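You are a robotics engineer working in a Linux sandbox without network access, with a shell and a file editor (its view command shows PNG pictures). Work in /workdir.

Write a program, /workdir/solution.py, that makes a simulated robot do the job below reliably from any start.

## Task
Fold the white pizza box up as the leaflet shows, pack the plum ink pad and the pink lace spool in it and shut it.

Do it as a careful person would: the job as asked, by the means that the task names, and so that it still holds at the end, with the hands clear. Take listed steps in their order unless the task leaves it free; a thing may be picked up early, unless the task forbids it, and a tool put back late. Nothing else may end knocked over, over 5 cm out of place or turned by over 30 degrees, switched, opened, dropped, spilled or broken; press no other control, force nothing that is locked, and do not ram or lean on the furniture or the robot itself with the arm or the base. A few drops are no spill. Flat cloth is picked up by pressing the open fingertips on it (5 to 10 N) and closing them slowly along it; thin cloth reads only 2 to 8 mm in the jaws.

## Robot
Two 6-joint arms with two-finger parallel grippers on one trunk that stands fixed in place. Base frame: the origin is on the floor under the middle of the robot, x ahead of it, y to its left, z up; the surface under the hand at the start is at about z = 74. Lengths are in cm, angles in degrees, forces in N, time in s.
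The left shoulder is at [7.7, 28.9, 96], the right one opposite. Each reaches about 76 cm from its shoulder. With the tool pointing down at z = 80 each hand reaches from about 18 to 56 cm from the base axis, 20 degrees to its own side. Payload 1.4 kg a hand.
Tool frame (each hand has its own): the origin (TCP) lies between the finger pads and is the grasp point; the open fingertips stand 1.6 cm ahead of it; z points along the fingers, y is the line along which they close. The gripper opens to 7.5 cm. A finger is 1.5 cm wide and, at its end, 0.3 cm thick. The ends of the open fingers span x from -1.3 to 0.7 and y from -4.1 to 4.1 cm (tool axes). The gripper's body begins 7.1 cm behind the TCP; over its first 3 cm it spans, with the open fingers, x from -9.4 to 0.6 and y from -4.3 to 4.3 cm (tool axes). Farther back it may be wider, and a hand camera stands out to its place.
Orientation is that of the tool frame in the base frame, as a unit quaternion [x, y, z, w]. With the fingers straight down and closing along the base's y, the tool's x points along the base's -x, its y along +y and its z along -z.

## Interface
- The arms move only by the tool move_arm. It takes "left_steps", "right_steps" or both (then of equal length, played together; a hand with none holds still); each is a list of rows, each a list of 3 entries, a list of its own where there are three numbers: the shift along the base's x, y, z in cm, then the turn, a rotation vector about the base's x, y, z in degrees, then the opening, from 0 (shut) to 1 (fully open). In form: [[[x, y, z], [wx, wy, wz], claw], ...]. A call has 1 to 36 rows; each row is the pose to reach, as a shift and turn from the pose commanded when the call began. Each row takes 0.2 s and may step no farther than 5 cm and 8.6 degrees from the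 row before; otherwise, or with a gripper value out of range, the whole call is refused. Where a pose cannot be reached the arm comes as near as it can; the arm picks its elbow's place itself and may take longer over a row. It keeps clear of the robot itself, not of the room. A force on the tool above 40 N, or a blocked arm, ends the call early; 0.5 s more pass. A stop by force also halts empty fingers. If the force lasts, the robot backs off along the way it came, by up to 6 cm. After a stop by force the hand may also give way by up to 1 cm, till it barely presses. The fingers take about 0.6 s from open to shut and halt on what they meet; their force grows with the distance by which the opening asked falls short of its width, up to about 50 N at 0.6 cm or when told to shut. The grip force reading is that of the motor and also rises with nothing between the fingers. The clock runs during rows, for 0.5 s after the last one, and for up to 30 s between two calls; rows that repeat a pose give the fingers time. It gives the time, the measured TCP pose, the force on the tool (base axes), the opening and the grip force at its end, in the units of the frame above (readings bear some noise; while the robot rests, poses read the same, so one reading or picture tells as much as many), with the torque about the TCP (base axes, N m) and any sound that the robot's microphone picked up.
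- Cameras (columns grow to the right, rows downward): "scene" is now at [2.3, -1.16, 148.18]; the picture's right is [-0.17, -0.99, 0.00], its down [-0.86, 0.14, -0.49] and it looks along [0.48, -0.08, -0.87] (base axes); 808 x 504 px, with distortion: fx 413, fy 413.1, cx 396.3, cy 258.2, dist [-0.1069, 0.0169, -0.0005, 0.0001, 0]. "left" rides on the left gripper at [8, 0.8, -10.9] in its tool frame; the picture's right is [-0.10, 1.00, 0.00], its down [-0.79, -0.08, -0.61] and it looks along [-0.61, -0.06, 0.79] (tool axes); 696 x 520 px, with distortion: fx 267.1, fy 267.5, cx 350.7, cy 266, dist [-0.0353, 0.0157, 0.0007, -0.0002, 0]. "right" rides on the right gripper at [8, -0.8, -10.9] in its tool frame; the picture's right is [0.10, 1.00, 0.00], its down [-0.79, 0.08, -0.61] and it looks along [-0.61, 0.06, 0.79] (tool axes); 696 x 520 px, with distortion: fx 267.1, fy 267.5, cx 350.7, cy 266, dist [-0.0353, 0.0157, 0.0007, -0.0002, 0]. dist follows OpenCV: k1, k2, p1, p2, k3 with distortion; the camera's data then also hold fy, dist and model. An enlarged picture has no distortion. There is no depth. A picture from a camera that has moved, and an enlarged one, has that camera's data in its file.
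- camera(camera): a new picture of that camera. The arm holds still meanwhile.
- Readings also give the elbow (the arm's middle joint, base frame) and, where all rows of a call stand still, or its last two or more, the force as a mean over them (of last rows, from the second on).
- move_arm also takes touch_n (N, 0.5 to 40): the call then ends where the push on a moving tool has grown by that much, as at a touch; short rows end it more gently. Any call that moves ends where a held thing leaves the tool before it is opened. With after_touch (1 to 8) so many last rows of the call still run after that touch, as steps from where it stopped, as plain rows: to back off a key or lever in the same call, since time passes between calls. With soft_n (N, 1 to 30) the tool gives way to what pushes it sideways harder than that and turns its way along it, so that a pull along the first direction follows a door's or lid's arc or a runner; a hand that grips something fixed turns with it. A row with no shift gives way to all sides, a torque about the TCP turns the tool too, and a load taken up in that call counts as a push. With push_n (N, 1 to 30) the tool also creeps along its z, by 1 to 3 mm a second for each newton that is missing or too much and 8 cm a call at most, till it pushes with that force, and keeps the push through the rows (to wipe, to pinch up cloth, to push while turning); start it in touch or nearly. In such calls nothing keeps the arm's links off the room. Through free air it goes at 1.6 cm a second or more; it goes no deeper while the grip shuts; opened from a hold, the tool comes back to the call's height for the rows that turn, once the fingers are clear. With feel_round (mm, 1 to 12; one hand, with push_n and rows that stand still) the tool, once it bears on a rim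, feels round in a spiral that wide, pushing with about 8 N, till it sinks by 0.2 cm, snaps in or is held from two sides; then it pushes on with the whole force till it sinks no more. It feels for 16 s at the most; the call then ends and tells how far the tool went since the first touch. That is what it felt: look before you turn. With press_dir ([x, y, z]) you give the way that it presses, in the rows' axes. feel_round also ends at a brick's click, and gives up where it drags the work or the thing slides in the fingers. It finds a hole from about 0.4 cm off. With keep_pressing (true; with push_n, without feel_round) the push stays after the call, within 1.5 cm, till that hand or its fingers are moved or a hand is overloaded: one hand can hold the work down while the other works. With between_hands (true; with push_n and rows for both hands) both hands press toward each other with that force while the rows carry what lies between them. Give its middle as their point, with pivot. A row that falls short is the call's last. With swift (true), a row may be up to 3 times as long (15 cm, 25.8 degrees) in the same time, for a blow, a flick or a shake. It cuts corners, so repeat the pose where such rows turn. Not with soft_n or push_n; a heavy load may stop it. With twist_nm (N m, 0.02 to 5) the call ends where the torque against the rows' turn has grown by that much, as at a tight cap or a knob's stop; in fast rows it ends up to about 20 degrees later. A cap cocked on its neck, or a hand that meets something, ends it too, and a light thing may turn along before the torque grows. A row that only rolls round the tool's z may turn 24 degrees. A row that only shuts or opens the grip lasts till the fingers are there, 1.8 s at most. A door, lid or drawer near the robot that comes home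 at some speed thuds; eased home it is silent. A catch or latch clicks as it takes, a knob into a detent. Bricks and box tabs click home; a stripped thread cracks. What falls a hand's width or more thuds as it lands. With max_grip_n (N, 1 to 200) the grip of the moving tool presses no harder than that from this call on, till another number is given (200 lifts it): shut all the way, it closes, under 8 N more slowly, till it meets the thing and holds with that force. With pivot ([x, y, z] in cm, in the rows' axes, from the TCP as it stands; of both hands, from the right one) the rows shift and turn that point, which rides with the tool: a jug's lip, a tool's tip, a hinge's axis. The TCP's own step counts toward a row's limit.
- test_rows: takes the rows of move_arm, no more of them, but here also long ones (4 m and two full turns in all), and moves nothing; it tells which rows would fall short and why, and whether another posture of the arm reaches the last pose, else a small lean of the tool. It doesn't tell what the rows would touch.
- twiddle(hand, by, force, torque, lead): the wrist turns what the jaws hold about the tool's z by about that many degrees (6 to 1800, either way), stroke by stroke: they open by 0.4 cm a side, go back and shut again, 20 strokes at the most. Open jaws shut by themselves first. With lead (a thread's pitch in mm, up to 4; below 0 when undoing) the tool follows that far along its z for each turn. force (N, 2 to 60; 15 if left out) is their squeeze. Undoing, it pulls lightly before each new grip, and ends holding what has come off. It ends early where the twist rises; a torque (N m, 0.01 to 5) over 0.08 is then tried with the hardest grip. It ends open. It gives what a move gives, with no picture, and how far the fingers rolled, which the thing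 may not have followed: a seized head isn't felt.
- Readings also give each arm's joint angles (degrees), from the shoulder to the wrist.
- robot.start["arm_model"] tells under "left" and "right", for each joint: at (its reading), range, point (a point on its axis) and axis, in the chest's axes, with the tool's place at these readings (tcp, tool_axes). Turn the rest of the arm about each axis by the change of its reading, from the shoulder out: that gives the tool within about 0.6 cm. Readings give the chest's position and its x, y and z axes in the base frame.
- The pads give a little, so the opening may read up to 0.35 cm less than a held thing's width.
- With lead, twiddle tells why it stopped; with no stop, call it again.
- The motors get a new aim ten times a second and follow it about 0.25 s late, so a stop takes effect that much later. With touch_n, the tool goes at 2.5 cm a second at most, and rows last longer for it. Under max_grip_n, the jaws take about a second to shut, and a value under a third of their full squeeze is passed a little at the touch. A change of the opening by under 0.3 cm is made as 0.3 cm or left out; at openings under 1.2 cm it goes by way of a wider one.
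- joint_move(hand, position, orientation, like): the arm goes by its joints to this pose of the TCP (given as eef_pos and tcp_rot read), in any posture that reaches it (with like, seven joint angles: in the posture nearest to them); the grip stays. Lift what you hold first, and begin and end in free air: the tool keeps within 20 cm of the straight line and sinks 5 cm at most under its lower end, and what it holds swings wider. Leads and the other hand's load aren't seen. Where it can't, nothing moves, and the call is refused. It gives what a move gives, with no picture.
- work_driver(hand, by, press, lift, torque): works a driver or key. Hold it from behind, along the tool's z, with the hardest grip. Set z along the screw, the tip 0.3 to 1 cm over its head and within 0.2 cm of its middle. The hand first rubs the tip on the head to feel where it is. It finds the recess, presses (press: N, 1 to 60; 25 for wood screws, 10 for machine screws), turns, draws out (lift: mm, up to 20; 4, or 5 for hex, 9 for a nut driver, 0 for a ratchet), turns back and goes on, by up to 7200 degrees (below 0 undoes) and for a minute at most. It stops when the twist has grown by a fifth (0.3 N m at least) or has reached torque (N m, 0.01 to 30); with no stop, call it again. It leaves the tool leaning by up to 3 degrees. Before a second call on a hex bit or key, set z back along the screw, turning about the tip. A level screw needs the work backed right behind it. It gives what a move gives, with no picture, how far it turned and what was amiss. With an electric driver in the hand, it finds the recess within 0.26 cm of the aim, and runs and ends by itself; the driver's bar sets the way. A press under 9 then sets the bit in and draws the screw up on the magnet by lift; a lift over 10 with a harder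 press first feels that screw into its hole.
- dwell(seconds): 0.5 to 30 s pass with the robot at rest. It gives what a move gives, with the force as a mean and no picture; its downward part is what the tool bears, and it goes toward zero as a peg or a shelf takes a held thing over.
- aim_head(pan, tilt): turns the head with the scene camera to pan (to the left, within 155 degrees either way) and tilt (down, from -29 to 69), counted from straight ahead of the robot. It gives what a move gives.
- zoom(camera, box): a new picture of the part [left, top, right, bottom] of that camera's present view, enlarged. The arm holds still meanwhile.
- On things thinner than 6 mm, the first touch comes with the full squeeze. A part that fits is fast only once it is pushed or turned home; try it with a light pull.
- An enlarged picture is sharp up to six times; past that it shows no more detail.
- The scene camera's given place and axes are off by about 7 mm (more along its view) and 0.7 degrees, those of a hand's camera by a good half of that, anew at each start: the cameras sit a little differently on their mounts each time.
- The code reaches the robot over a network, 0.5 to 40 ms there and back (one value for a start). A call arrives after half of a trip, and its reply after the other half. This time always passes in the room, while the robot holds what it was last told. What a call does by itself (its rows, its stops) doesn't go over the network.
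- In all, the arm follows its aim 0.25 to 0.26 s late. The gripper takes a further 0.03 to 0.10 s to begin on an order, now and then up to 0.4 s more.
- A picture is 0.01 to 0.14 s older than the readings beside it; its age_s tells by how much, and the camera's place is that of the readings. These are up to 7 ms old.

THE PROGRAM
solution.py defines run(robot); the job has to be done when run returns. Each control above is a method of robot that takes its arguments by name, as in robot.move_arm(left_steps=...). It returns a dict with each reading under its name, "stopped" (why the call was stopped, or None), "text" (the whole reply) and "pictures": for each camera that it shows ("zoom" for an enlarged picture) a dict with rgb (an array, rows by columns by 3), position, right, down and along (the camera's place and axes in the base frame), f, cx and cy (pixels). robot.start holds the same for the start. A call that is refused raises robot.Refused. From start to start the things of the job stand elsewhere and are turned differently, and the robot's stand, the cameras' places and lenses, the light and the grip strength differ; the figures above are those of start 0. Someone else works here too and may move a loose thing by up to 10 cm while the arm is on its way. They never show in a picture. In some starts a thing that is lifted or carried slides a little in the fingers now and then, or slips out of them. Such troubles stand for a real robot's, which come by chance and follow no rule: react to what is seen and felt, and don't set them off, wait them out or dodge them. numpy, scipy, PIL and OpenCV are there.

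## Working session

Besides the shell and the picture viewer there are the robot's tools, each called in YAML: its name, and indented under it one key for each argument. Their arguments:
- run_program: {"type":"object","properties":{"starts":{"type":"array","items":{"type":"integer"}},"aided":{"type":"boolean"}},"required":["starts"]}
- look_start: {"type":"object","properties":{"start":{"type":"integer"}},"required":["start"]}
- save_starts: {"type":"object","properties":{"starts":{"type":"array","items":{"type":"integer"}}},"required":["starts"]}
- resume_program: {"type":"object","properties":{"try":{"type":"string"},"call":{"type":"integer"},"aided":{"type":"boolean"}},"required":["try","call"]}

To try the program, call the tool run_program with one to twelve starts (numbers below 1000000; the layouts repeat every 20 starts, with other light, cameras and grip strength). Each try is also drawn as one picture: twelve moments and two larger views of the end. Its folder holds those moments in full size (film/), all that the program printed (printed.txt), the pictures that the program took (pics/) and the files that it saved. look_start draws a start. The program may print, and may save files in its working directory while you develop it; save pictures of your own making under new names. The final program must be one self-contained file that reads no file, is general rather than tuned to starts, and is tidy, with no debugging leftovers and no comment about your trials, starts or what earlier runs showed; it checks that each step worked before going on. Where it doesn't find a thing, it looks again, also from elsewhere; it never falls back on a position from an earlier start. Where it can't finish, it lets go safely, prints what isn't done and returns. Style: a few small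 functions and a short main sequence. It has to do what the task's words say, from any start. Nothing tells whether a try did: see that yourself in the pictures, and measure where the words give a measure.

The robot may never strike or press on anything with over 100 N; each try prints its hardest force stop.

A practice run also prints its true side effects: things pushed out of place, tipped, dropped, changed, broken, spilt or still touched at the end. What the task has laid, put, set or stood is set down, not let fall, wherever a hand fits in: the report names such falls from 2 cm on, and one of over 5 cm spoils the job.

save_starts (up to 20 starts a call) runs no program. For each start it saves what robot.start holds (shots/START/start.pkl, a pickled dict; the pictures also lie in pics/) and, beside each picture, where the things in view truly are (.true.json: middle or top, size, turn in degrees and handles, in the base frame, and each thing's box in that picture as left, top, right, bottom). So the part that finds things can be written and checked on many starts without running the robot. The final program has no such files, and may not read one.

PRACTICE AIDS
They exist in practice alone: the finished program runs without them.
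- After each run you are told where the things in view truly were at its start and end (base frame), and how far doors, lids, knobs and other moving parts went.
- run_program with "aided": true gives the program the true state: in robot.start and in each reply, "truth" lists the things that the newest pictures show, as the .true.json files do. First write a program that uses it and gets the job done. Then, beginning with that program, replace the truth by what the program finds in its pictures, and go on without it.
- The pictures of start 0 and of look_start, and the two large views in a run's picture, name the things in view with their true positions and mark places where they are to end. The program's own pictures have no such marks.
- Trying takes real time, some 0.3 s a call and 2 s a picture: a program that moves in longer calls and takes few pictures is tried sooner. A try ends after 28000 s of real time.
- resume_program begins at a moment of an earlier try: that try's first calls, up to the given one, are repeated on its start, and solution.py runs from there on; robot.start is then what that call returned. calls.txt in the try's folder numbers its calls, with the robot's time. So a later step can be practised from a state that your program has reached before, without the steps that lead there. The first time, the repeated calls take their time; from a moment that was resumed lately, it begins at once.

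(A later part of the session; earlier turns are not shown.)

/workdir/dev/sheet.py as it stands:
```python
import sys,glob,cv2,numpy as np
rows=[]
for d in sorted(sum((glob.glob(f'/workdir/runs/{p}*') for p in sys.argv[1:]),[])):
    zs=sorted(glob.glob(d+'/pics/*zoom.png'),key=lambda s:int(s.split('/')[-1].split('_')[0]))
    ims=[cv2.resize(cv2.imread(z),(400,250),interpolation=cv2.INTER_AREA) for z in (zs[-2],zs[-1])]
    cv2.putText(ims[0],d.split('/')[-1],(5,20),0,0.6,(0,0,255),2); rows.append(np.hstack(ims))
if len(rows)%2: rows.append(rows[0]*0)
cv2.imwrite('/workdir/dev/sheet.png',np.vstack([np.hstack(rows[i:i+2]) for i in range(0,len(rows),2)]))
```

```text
truly, parts that move: white pizza box right back ear turns from 90 (shut) to 0 (open) degrees: 0 at the start, -72 to 152 on the way, 89.5 at the end; white pizza box right front ear turns from 90 (shut) to 0 (open) degrees: -0 at the start, -72.1 to 152.8 on the way, 89.6 at the end; white pizza box right lid wing turns from 90 (shut) to 0 (open) degrees: 0 at the start, 0 to 155.6 on the way, 92.3 at the end; white pizza box right side turns from 90 (shut) to 0 (open) degrees: 0 at the start, 0 to 158.8 on the way, 91.4 at the end; white pizza box back wall turns from 90 (shut) to 0 (open) degrees: -0 at the start, -2.1 to 90.6 on the way, 87.6 at the end; white pizza box lid turns from 90 (shut) to 0 (open) degrees: 0 at the start, -0.3 to 95 on the way, 95 at the end; white pizza box front wall turns from 90 (shut) to 0 (open) degrees: -0 at the start, -1 to 91.4 on the way, 89.5 at the end; white pizza box wall top turns from 90 (shut) to 0 (open) degrees: -0 at the start, -0.1 to 97.6 on the way, 90.8 at the end

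start 255: the program ran to its end; ended at 1174 s after 449 calls; force stops 0; side effects: none; picture: runs/123_start255/film.png
truly, at the start (base frame, cm): white pizza box middle [26.8, 3.4, 74.1], turned -161.0 degrees; plum ink pad middle [32.6, 37.9, 74.8], turned -57.0 degrees; white pizza box inside top [26.9, 3.3, 74.3], turned -161.0 degrees; pink lace spool middle [37.7, -35.1, 74.9], turned -106.0 degrees; white pizza box left front ear middle [33.9, 16.9, 74.1], turned to -0.0 degrees (shut 90.0, open 0.0); white pizza box front wall middle [23.5, 13.2, 74.1], turned to -0.0 degrees (shut 90.0, open 0.0); white pizza box wall top middle [22.6, 15.8, 74.1], turned to -0.0 degrees (shut 90.0, open 0.0); white pizza box inner wall middle [21.7, 18.3, 74.1], turned to 0.0 degrees (shut 90.0, open 0.0); white pizza box left side middle [37.3, 7.0, 74.1], turned to 0.0 degrees (shut 90.0, open 0.0); white pizza box right side middle [16.4, -0.1, 74.1], turned to 0.0 degrees (shut 90.0, open 0.0); white pizza box left back ear middle [40.6, -2.7, 74.1], turned to 0.0 degrees (shut 90.0, open 0.0); white pizza box lid flap middle [36.4, -24.5, 74.1], turned to 0.0 degrees (shut 90.0, open 0.0); white pizza box back wall middle [30.2, -6.3, 74.1], turned to -0.0 degrees (shut 90.0, open 0.0); white pizza box right back ear middle [19.7, -9.9, 74.1], turned to 0.0 degrees (shut 90.0, open 0.0); white pizza box right lid wing middle [23.9, -19.2, 74.1], turned to 0.0 degrees (shut 90.0, open 0.0); white pizza box left lid wing middle [42.9, -12.7, 74.1], turned to 0.0 degrees (shut 90.0, open 0.0)
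truly, at the end (base frame, cm): white pizza box middle [44.2, 5.3, 74.1], turned -178.0 degrees; plum ink pad middle [46.7, 7.5, 75.1], turned -88.0 degrees; pink lace spool middle [41.5, 1.4, 75.2], turned -106.0 degrees; pink t-shirt middle [51.5, 55.7, 76.2], its own corners (two of the hem, then the upper outer ends) [[53.8, 50.6, 74.3], [50.9, 56.1, 74.2], [57.7, 58.9, 74.1], [40.0, 51.3, 74.1]], the middle of its top edge [48.0, 60.2, 74.2], 22% lying open; white pizza box wall top middle [44.0, 12.9, 79.0], turned to 87.6 degrees (shut 90.0, open 0.0); white pizza box front wall middle [44.0, 13.3, 76.6], turned to 89.4 degrees (shut 90.0, open 0.0); white pizza box inner wall middle [44.0, 12.6, 76.6], turned to 91.6 degrees (shut 90.0, open 0.0); white pizza box lid flap middle [44.0, 12.1, 76.3], turned to 84.7 degrees (shut 90.0, open 0.0); white pizza box right side middle [35.6, 5.1, 76.6], turned to 91.3 degrees (shut 90.0, open 0.0); white pizza box right lid wing middle [36.1, 4.6, 76.8], turned to 92.4 degrees (shut 90.0, open 0.0); white pizza box lid middle [44.2, 4.6, 78.6], turned to 95.0 degrees (shut 90.0, open 0.0)
truly, parts that move: white pizza box left front ear turns from 90 (shut) to 0 (open) degrees: -0 at the start, -71.9 to 152.7 on the way, 89.6 at the end; white pizza box front wall turns from 90 (shut) to 0 (open) degrees: -0 at the start, -0.5 to 91.4 on the way, 89.4 at the end; white pizza box wall top turns from 90 (shut) to 0 (open) degrees: -0 at the start, -0.1 to 89.4 on the way, 87.6 at the end; white pizza box inner wall turns from 90 (shut) to 0 (open) degrees: 0 at the start, 0 to 109.7 on the way, 91.6 at the end; white pizza box left side turns from 90 (shut) to 0 (open) degrees: 0 at the start, 0 to 158.7 on the way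, 91.3 at the end; white pizza box right side turns from 90 (shut) to 0 (open) degrees: 0 at the start, 0 to 158 on the way, 91.3 at the end; white pizza box left back ear turns from 90 (shut) to 0 (open) degrees: 0 at the start, -71.8 to 152.7 on the way, 89.6 at the end; white pizza box lid flap turns from 90 (shut) to 0 (open) degrees: 0 at the start, -8.8 to 111.7 on the way, 84.7 at the end

start 256: the program ran to its end; ended at 1444 s after 563 calls; force stops 0; side effects: none; picture: runs/123_start256/film.png
truly, at the start (base frame, cm): white pizza box middle [27.5, 3.5, 74.1], turned 169.0 degrees; plum ink pad middle [36.3, 30.7, 74.8], turned -66.0 degrees; white pizza box inside top [27.5, 3.4, 74.3], turned 169.0 degrees; pink lace spool middle [35.5, -39.2, 74.9], turned -123.0 degrees; white pizza box front wall middle [29.5, 13.7, 74.1], turned to -0.0 degrees (shut 90.0, open 0.0); white pizza box wall top middle [30.1, 16.4, 74.1], turned to -0.0 degrees (shut 90.0, open 0.0); white pizza box inner wall middle [30.6, 19.0, 74.1], turned to 0.0 degrees (shut 90.0, open 0.0); white pizza box left front ear middle [40.4, 11.7, 74.1], turned to -0.0 degrees (shut 90.0, open 0.0); white pizza box right front ear middle [18.7, 16.0, 74.1], turned to -0.0 degrees (shut 90.0, open 0.0); white pizza box left side middle [38.4, 1.4, 74.1], turned to 0.0 degrees (shut 90.0, open 0.0); white pizza box right side middle [16.7, 5.7, 74.1], turned to 0.0 degrees (shut 90.0, open 0.0); white pizza box left lid wing middle [33.4, -18.4, 74.1], turned to 0.0 degrees (shut 90.0, open 0.0); white pizza box left back ear middle [36.4, -8.7, 74.1], turned to 0.0 degrees (shut 90.0, open 0.0); white pizza box lid middle [23.6, -16.2, 74.1], turned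 to -0.0 degrees (shut 90.0, open 0.0); white pizza box back wall middle [25.5, -6.6, 74.1], turned to -0.0 degrees (shut 90.0, open 0.0); white pizza box lid flap middle [21.8, -25.4, 74.1], turned to 0.0 degrees (shut 90.0, open 0.0)
truly, at the end (base frame, cm): white pizza box middle [40.1, 7.6, 74.1], turned 177.0 degrees; plum ink pad middle [42.6, 9.7, 75.1], turned -93.0 degrees; pink t-shirt middle [51.5, 50.7, 76.2], its own corners (two of the hem, then the upper outer ends) [[53.8, 45.7, 74.3], [50.9, 51.1, 74.2], [57.7, 54.0, 74.1], [40.0, 46.3, 74.1]], the middle of its top edge [48.0, 55.3, 74.2], 22% lying open; white pizza box wall top middle [40.4, 15.2, 79.0], turned to 87.9 degrees (shut 90.0, open 0.0); white pizza box front wall middle [40.5, 15.5, 76.6], turned to 89.4 degrees (shut 90.0, open 0.0); white pizza box inner wall middle [40.4, 14.8, 76.6], turned to 91.4 degrees (shut 90.0, open 0.0); white pizza box lid flap middle [40.4, 14.4, 76.4], turned to 84.7 degrees (shut 90.0, open 0.0); white pizza box right side middle [31.5, 8.0, 76.6], turned to 91.1 degrees (shut 90.0, open 0.0); white pizza box right lid wing middle [31.9, 7.5, 76.8], turned to 92.3 degrees (shut 90.0, open 0.0); white pizza box lid middle [40.0, 6.9, 78.7], turned to 94.7 degrees (shut 90.0, open 0.0); white pizza box left side middle [48.7, 7.2, 76.6], turned to 91.2 degrees (shut 90.0, open 0.0); white pizza box left lid wing middle [48.2, 6.8, 76.8], turned to 91.7 degrees (shut 90.0, open 0.0)
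truly, parts that move: white pizza box front wall turns from 90 (shut) to 0 (open) degrees: -0 at the start, -1.2 to 91.4 on the way, 89.4 at the end; white pizza box wall top turns from 90 (shut) to 0 (open) degrees: -0 at the start, -0.1 to 97.5 on the way, 87.9 at the end; white pizza box inner wall turns from 90 (shut) to 0 (open) degrees: 0 at the start, 0 to 108.9 on the way, 91.4 at the end; white pizza box left front ear turns from 90 (shut) to 0 (open) degrees: -0 at the start, -76.5 to 152.3 on the way, 89.6 at the end; white pizza box right front ear turns from 90 (shut) to 0 (open) degrees: -0 at the start, -59.6 to 153.2 on the way, 89.6 at the end; white pizza box left side turns from 90 (shut) to 0 (open) degrees: 0 at the start, 0 to 160.2 on the way, 91.2 at the end; white pizza box right side turns from 90 (shut) to 0 (open) degrees: 0 at the start, 0 to 154.9 on the way, 91.1 at the end; white pizza box left lid wing turns from 90 (shut) to 0 (open) degrees: 0 at the start, 0 to 154 on the way, 91.7 at the end
Broke off an attempt to bend the near side: out of reach, approached as far as the arm can: row 25 (row 25: the arm would meet the robot's body; short by 0.6 cm and 0.0 degrees)
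Broke off an attempt to pack the plum ink pad: the plum ink pad is not in the fingers

start 257: the program ran to its end; ended at 1097 s after 418 calls; force stops 0; side effects: none; picture: runs/123_start257/film.png
truly, at the start (base frame, cm): white pizza box middle [36.2, 5.1, 74.1], turned 178.0 degrees; plum ink pad middle [47.3, 34.3, 74.8], turned -69.0 degrees; white pizza box inside top [36.2, 4.9, 74.3], turned 178.0 degrees; pink lace spool middle [47.8, -30.7, 74.9], turned -83.0 degrees; white pizza box right back ear middle [24.8, -4.8, 74.1], turned to 0.0 degrees (shut 90.0, open 0.0); white pizza box right lid wing middle [25.4, -14.9, 74.1], turned to 0.0 degrees (shut 90.0, open 0.0); white pizza box back wall middle [35.8, -5.2, 74.1], turned to -0.0 degrees (shut 90.0, open 0.0); white pizza box lid middle [35.5, -15.0, 74.1], turned to 0.0 degrees (shut 90.0, open 0.0); white pizza box right side middle [25.1, 5.5, 74.1], turned to 0.0 degrees (shut 90.0, open 0.0); white pizza box lid flap middle [35.1, -24.3, 74.1], turned to 0.0 degrees (shut 90.0, open 0.0); white pizza box left lid wing middle [45.5, -15.7, 74.1], turned to 0.0 degrees (shut 90.0, open 0.0); white pizza box left back ear middle [46.9, -5.6, 74.1], turned to 0.0 degrees (shut 90.0, open 0.0); white pizza box inner wall middle [36.8, 20.9, 74.1], turned to 0.0 degrees (shut 90.0, open 0.0); white pizza box right front ear middle [25.5, 16.0, 74.1], turned to -0.0 degrees (shut 90.0, open 0.0); white pizza box left side middle [47.3, 4.7, 74.1], turned to 0.0 degrees (shut 90.0, open 0.0); white pizza box front wall middle [36.6, 15.4, 74.1], turned to -0.0 degrees (shut 90.0, open 0.0)
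truly, at the end (base frame, cm): white pizza box middle [42.8, 8.3, 74.1], turned -174.0 degrees; plum ink pad middle [45.0, 11.1, 75.1], turned -84.0 degrees; white pizza box wall top middle [42.0, 15.9, 79.0], turned to 88.9 degrees (shut 90.0, open 0.0); white pizza box front wall middle [42.0, 16.2, 76.6], turned to 89.4 degrees (shut 90.0, open 0.0); white pizza box inner wall middle [42.0, 15.5, 76.6], turned to 90.5 degrees (shut 90.0, open 0.0); white pizza box lid flap middle [42.1, 15.0, 76.3], turned to 84.4 degrees (shut 90.0, open 0.0); pink t-shirt middle [61.5, 55.7, 76.2], its own corners (two of the hem, then the upper outer ends) [[63.8, 50.7, 74.3], [60.9, 56.1, 74.2], [67.7, 59.0, 74.1], [50.0, 51.3, 74.1]], the middle of its top edge [58.0, 60.3, 74.2], 22% lying open; white pizza box right side middle [34.2, 7.4, 76.6], turned to 91.2 degrees (shut 90.0, open 0.0); white pizza box right lid wing middle [34.8, 7.0, 76.8], turned to 92.6 degrees (shut 90.0, open 0.0); white pizza box lid middle [42.8, 7.6, 78.6], turned to 95.0 degrees (shut 90.0, open 0.0); white pizza box left side middle [51.3, 9.2, 76.6], turned to 91.5 degrees (shut 90.0, open 0.0); white pizza box left lid wing middle [50.9, 8.7, 76.8], turned to 91.8 degrees (shut 90.0, open 0.0)
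truly, parts that move: white pizza box right back ear turns from 90 (shut) to 0 (open) degrees: 0 at the start, -46.1 to 151.9 on the way, 90.1 at the end; white pizza box right lid wing turns from 90 (shut) to 0 (open) degrees: 0 at the start, 0 to 155.5 on the way, 92.6 at the end; white pizza box back wall turns from 90 (shut) to 0 (open) degrees: -0 at the start, -1.7 to 90.6 on the way, 87.6 at the end; white pizza box lid turns from 90 (shut) to 0 (open) degrees: 0 at the start, -1.5 to 95 on the way, 95 at the end; white pizza box right side turns from 90 (shut) to 0 (open) degrees: 0 at the start, 0 to 151 on the way, 91.2 at the end; white pizza box lid flap turns from 90 (shut) to 0 (open) degrees: 0 at the start, -8.6 to 110 on the way, 84.4 at the end; white pizza box left lid wing turns from 90 (shut) to 0 (open) degrees: 0 at the start, 0 to 154.2 on the way, 91.8 at the end; white pizza box left back ear turns from 90 (shut) to 0 (open) degrees: 0 at the start, -73.2 to 152.6 on the way, 90.1 at the end
```

```bash
cd /workdir && ls runs | tail -20 && python3 dev/sheet.py 123
```

```text
120_start52
121_start50
122_start243
122_start247
122_start249
122_start251
122_start253
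122_start254
123_start240
123_start241
123_start242
123_start244
123_start245
123_start246
123_start248
123_start250
123_start252
123_start255
123_start256
123_start257
```

```bash
cd /workdir && cat src/f_packing.py src/g_main.py
```

```text
# ---------------------------------------------------------------- the items

SPOTS = {PAD.name: (2.6, 2.1), SPOOL.name: (-2.6, -3.8)}
LANE = ((-16.5, -32.0), (-16.0, -5.0))     # the way past the lid
GRIP_HEIGHT = 0.4


def top_of(item, place):
    return item.rim @ turn(place[2] * UP).T + [*place[:2], TABLE + item.height]


def in_box_frame(cell, points):
    return (points - cell.box[0]) @ cell.box[1]


def is_packed(cell, item, place):
    """Whether the item lies in the tray, clear of where the wings and the flap come down."""
    u, v, _ = in_box_frame(cell, top_of(item, place)).T
    return abs(u).max() < 7.4 and v.min() > -8.2 and v.max() < 6.2


def hand_view(cell, hand):
    cam = Camera(cell.call("camera", camera=hand)["pictures"][hand])
    return cell.model[hand].camera(cam, cell.read(hand))


def views(cell, item):
    """Pictures of the item's side of the table, then of the rest of it, then from the hands."""
    s = SIGN[item.hand]
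    for sides in ((12 * s, 52 * s), (-22, 22), (-12 * s, -52 * s)):
        yield cell.picture(np.array([(x, y, TABLE) for x in (22, 62) for y in sides]))
    for hand, way in (("left", cell.way((0, 4, 15), attitude(90, 10), OPEN)),
                      (item.hand, way_in(WORLD, (36, 38 * s, 17), attitude(180, 10), OPEN))):
        cell.go(hand, cell.swing(hand, way) + [way])
        view = hand_view(cell, hand)
        cell.park(hand)
        yield view


def locate(cell, item):
    """Finds an item, and notes it as something to keep clear of unless it lies in the tray."""
    cell.items.pop(item.name, None)
    for view in views(cell, item):
        place = find_item(view, item)
        if place is not None:
            if abs(in_box_frame(cell, top_of(item, place).mean(0))).max() > 8.6:
                cell.items[item.name] = (item, place)
            return place
    raise Stopped(f"the {item.name} is not in sight")


def in_the_way(cell):
    """Points on what stands up from the table: the box's walls, its lid and the loose items."""
    points = np.vstack([skin_of(cell.box, cell.angles), *(top_of(*known) for known in cell.items.values())])
    return np.vstack([points[points[:, 2] > TABLE + 0.7], np.zeros(3)])


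def room_among(things, hand, postures, opening):
    return gap_between(spheres(hand, postures, opening), (things, 0))


def over(R, place, w, opening=0.0):
    """The pads' middle over this place, the fingertips w above the table."""
    return way_in(WORLD, np.array([*place[:2], w]) + 0.9 * R[:, 0], R, opening)


def attitude_for(cell, item, place, opening):
    """An upright attitude in which the hand has room to come down on the item at this place."""
    def room(R):
        told = joints(hand, *cell.model[hand].order(over(R, place, 1)))
        descent = [joints(hand, *over(R, place, w)[:2]) for w in (GRIP_HEIGHT, 2.5, 5, 8)]
        return min(within_limits(told).min() / 24, room_among(things, hand, descent, opening), 0.5)

    hand, things = item.hand, in_the_way(cell)
    own, turns = ((place[2] + 90) % 180 - 90, (90, 270)) if item is PAD else (0, (90, 120, 150, 60, 180, 30))
    return max((attitude(own + SIGN[hand] * more, 0, tilt) for tilt in (0, 5, -5, 10, -10) for more in turns), key=room)


def way_up(cell, hand, way):
    """Way points up from this one to where the hand can swing past the box to its parking place."""
    things, rest, ways = in_the_way(cell), joints(hand, *parked(hand)[:2]), []
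    for up in (7, 10, 13, 16, 20):
        ways.append(cell.in_reach(hand, way._replace(p=way.p + up * UP)))
        if room_among(things, hand, np.linspace(joints(hand, *ways[-1][:2]), rest, 16), way.opening) > 2:
            break
    return ways


def pick(cell, item):
    """Grips an item, after a close look at it. Returns its place and the hand's attitude."""
    hand, place = item.hand, locate(cell, item)
    cell.items.pop(item.name, None)
    for _ in range(4):
        R = attitude_for(cell, item, place, OPEN)
        down = way_up(cell, hand, over(R, place, 1, OPEN))[::-1]
        cell.go(hand, cell.swing(hand, down[0]) + down + [over(R, place, 5.3, OPEN)] * 2)
        before, place = place, find_item(hand_view(cell, hand), item, place)
        if place is None:
            raise Stopped(f"the {item.name} is gone")
        if math.dist(place[:2], before[:2]) < 1.5:
            break
    if item is PAD:
        R = turn(((place[2] - before[2] + 90) % 180 - 90) * UP) @ R
    cell.go(hand, [over(R, place, w, OPEN) for w in (3.5, GRIP_HEIGHT, GRIP_HEIGHT)], cm=1)
    cell.go(hand, [over(R, place, GRIP_HEIGHT)] * 7, max_grip_n=14)
    cell.check_grip(hand, item.name, item.width)
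    return place, R


def low_route(cell, item, stops, first, last):
    """Way points along these stops, just high enough to clear what is in the way; the hand turns from first to last."""
    hand, things, ways = item.hand, in_the_way(cell), []
    places = np.vstack([np.linspace(a, b, int(math.dist(a, b) / 1.5) + 2) for a, b in zip(stops, stops[1:])])
    rolls = np.linspace(*(joints(hand, *over(R, place, 1)[:2])[5] for R, place in ((first, stops[0]), (last, stops[-1]))), len(places))
    for place, roll in zip(places, rolls):
        R = links(hand, np.r_[joints(hand, *over(first, place, 1)[:2])[:5], roll]).R
        below = things[np.linalg.norm(things[:, :2] - place, axis=1) < item.rim.max() + 2.8, 2] - TABLE
        w = below.max(initial=np.interp(place[0], (26, 30), (4.8, 2))) + 1.3 + GRIP_HEIGHT    # higher near the trunk
        while w < 20 and room_among(things, hand, [joints(hand, *over(R, place, w)[:2])], item.width) < 1.2:
            w += 1
        ways.append(over(R, place, w))
    return ways + [over(last, stops[-1], w)]


def bring(cell, item, start, R, stops, end, level):
    """Carries the item that is held from start by the stops to end, and sets it down there."""
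    hand, opening, cell.in_hand = item.hand, item.width + 1.3, item
    last = over(attitude_for(cell, item, end, opening), end, GRIP_HEIGHT + level)
    cell.go(hand, low_route(cell, item, [start[:2], *stops, end[:2]], R, last.R), cm=2)
    cell.check_grip(hand, item.name, item.width)
    cell.go(hand, [last._replace(p=last.p + 0.8 * UP)], cm=1.5)
    cell.check_grip(hand, item.name, item.width)
    cell.go(hand, [last._replace(force=-3 * UP)] * 2, cm=0.4)
    loose, cell.in_hand = last._replace(opening=opening), None
    cell.go(hand, [loose] * 4 + way_up(cell, hand, loose), cm=2)
    cell.park(hand)


def put_aside(cell, item):
    """Moves an item that lies where the blank is to be folded to a bare spot beside that."""
    start, R = pick(cell, item)
    x, y = GRID[..., 0], SIGN[item.hand] * GRID[..., 1]
    merit = np.minimum(cell.bare, 6) - 0.03 * abs(x - start[0]) - abs(y - item.keep_off - 6) / 4
    merit[(x > 52) | (x < max(cell.table_edge + 4, 28))] -= 9
    bring(cell, item, start, R, [], np.array([*GRID[np.unravel_index(merit.argmax(), merit.shape)][:2], 0]), 0)


def try_packing(cell):
    """The poses that packing passes through; the weight of the item keeps them over the table."""
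    for item in (PAD, SPOOL):
        stops = [(*stop, 6) for stop in LANE if item is SPOOL] + [(*SPOTS[item.name], 1)]
        cell.go(item.hand, [cell.way(stop, attitude(90 * SIGN[item.hand]), OPEN, force=-4 * UP) for stop in stops])
        cell.park(item.hand)


def pack(cell, item):
    cell.in_hand = None
    start, R = pick(cell, item)
    u, v, _ = in_box_frame(cell, top_of(item, start).mean(0))
    stops = [*(LANE[int(u < -12):] if v < -9 else ()), SPOTS[item.name]]
    *stops, end = ((cell.box[0] + cell.box[1] @ (*stop, 0))[:2] for stop in stops)
    bring(cell, item, start, R, stops, np.array([*end, place_of(cell.box)[2]]), CARD)


# ---------------------------------------------------------------- the job

Step = namedtuple("Step", "what act limits clicks", defaults=[0])


def tray_stages():
    """Steps in groups; within a group, a step that fails may call for an earlier one again."""
    for s in (-1, 1):
        yield [Step(f"crease the {SIDE[s]} side", partial(crease_side, s=s), {SIDE[s]: (7.5 + 1.5 * s, 125)})]
    for s, side in SIDE.items():
        yield [Step(f"bend the {side} side", partial(bend_side, s=s), {side: (22, 125)}),
               Step(f"stand the {side} side up", partial(raise_side, s=s), {side: (89.3, 105)})]
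    for hand in HANDS:
        for s in SIDE:
            yield [Step(f"fold the {ear_name(s, hand)} in", partial(fold_ear, s=s, hand=hand), {ear_name(s, hand): (74, 110)})]
    yield [Step("lift the front", lift_front, {"front+inner": (8, 250)}),
           Step("raise the front wall", raise_front, {"front": (25, 125), "front+front+inner": (76, 400)}),
           Step("lock the inner wall", roll_front, {"front": (84, 96)}, clicks=1)]


WING_STEPS = [Step(f"fold the {SIDE[s]} wing in", partial(fold_wing, s=s), {SIDE[s] + " wing": (83, 110)}) for s in (-1, 1)]
LID_STEPS = [Step("raise the back wall", raise_back, {"back": (20, 100), "back+lid": (30, 200)}), *WING_STEPS,
             Step("fold the flap in", fold_flap, {"flap": (50, 125)})]
SHUT = Step("shut the lid", shut, {"back": (78, 100), "back+lid": (175, 200)})


def back_off(cell, hand, aside):
    """Eases the hand, opens it a little and draws it back, so far aside from the other hand."""
    p, R = cell.model[hand].tool(joints(hand, *cell.read(hand)))
    here = Way(p + 0.2 * UP + aside * unit((p - cell.read(OTHER[hand])[0]) * [1, 1, 0]), R, cell.width(hand), TIP, np.zeros(3))
    loose = here._replace(opening=min(here.opening + 2, OPEN))
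    back = cell.in_reach(hand, loose._replace(p=here.p - 7 * R[:, 2] + UP))
    raised = Way(*links(hand, joints(hand, *back[:2]) - [0, 14, 0, 0, 0, 0])[:2], *loose[2:])
    if math.dist(p, parked(hand).p) > 5:
        cell.go(hand, [here, loose, loose, loose, back] + [raised] * int(back.p[2] < TABLE + 17), cm=2)


def withdraw(cell):
    """Lets go of whatever the hands hold and takes them away, last the one that holds the box."""
    holder = cell.hold.hand if cell.hold else "left"
    for hand in (OTHER[holder], holder):
        for aside in (0, 3):
            with suppress(Stopped):
                back_off(cell, hand, aside)
            with suppress(Stopped):
                cell.park(hand)
                break
    cell.hold = cell.pinch = None


def break_off(cell, what, why):
    print(f"Broke off an attempt to {what}: {why}")
    withdraw(cell)


def is_done(cell, step):
    return cell.clicks >= step.clicks and all(low <= sum(cell.angles[name] for name in names.split("+")) <= high
                                              for names, (low, high) in step.limits.items())


def make_room(cell, act, **options):
    """Brings the box to where the arms have room for an act."""
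    for _ in range(4):
        place = Rehearsal(cell, act, **options).best_place()
        if abs((place - place_of(cell.box)) * [1, 1, 0.4]).max() < 1:
            return
        carry(cell, place)


def try_step(cell, step, attempt, refusals):
    """Makes one attempt at a step; returns why it was stopped, if it was."""
    act = partial(step.act, attempt=attempt)
    try:
        make_room(cell, act, refusals=refusals)
        act(cell)
        return ""
    except Stopped as why:
        break_off(cell, step.what, why)
        with suppress(Stopped):
            cell.look(*dict.fromkeys("+".join(step.limits).split("+")))
        return str(why)


def achieve(cell, steps):
    """Works toward the last of these steps, always at the first one that is not seen to be done."""
    attempts, refusals = Counter(), ""
    while not is_done(cell, steps[-1]):
        step = next(step for step in steps if not is_done(cell, step))
        if attempts[step.what] == 7:
            raise Unfinished(step.what)
        refusals += try_step(cell, step, min(attempts[step.what], 3), refusals)
        attempts[step.what] += 1


def persist(cell, what, attempt):
    """Repeats an attempt till it says that it has worked."""
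    for _ in range(5):
        try:
            if attempt():
                return
        except Stopped as why:
            break_off(cell, what, why)
    raise Unfinished(what)


def clear_away(cell, item):
    if SIGN[item.hand] * locate(cell, item)[1] > item.keep_off:
        return True
    put_aside(cell, item)
    return False


def stow(cell, item):
    if not cell.pinch:
        cell.look("back", "lid")
        if is_packed(cell, item, locate(cell, item)) and cell.in_hand is not item:    # what slipped in is set down anew
            return True
    make_room(cell, try_packing, berth=8)
    release_wall(cell)
    pack(cell, item)
    return False


def prepare(cell):
    persist(cell, "find the flat box", partial(survey, cell))
    for hand in HANDS:
        persist(cell, f"measure the {hand} arm", partial(calibrate, cell, hand))
    for item in (PAD, SPOOL):
        persist(cell, f"move the {item.name} out of the way", partial(clear_away, cell, item))


def do_job(cell):
    for steps in (*tray_stages(), LID_STEPS):
        achieve(cell, steps)
    for item in (PAD, SPOOL, PAD):    # packing the second may have upset the first
        persist(cell, f"pack the {item.name}", partial(stow, cell, item))
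    achieve(cell, [*WING_STEPS, SHUT])


def run(robot):
    cell = Cell(robot)
    try:
        prepare(cell)
        do_job(cell)
    except Unfinished as step:
        withdraw(cell)
        print(f"Not done: {step}, and what comes after it.")
```

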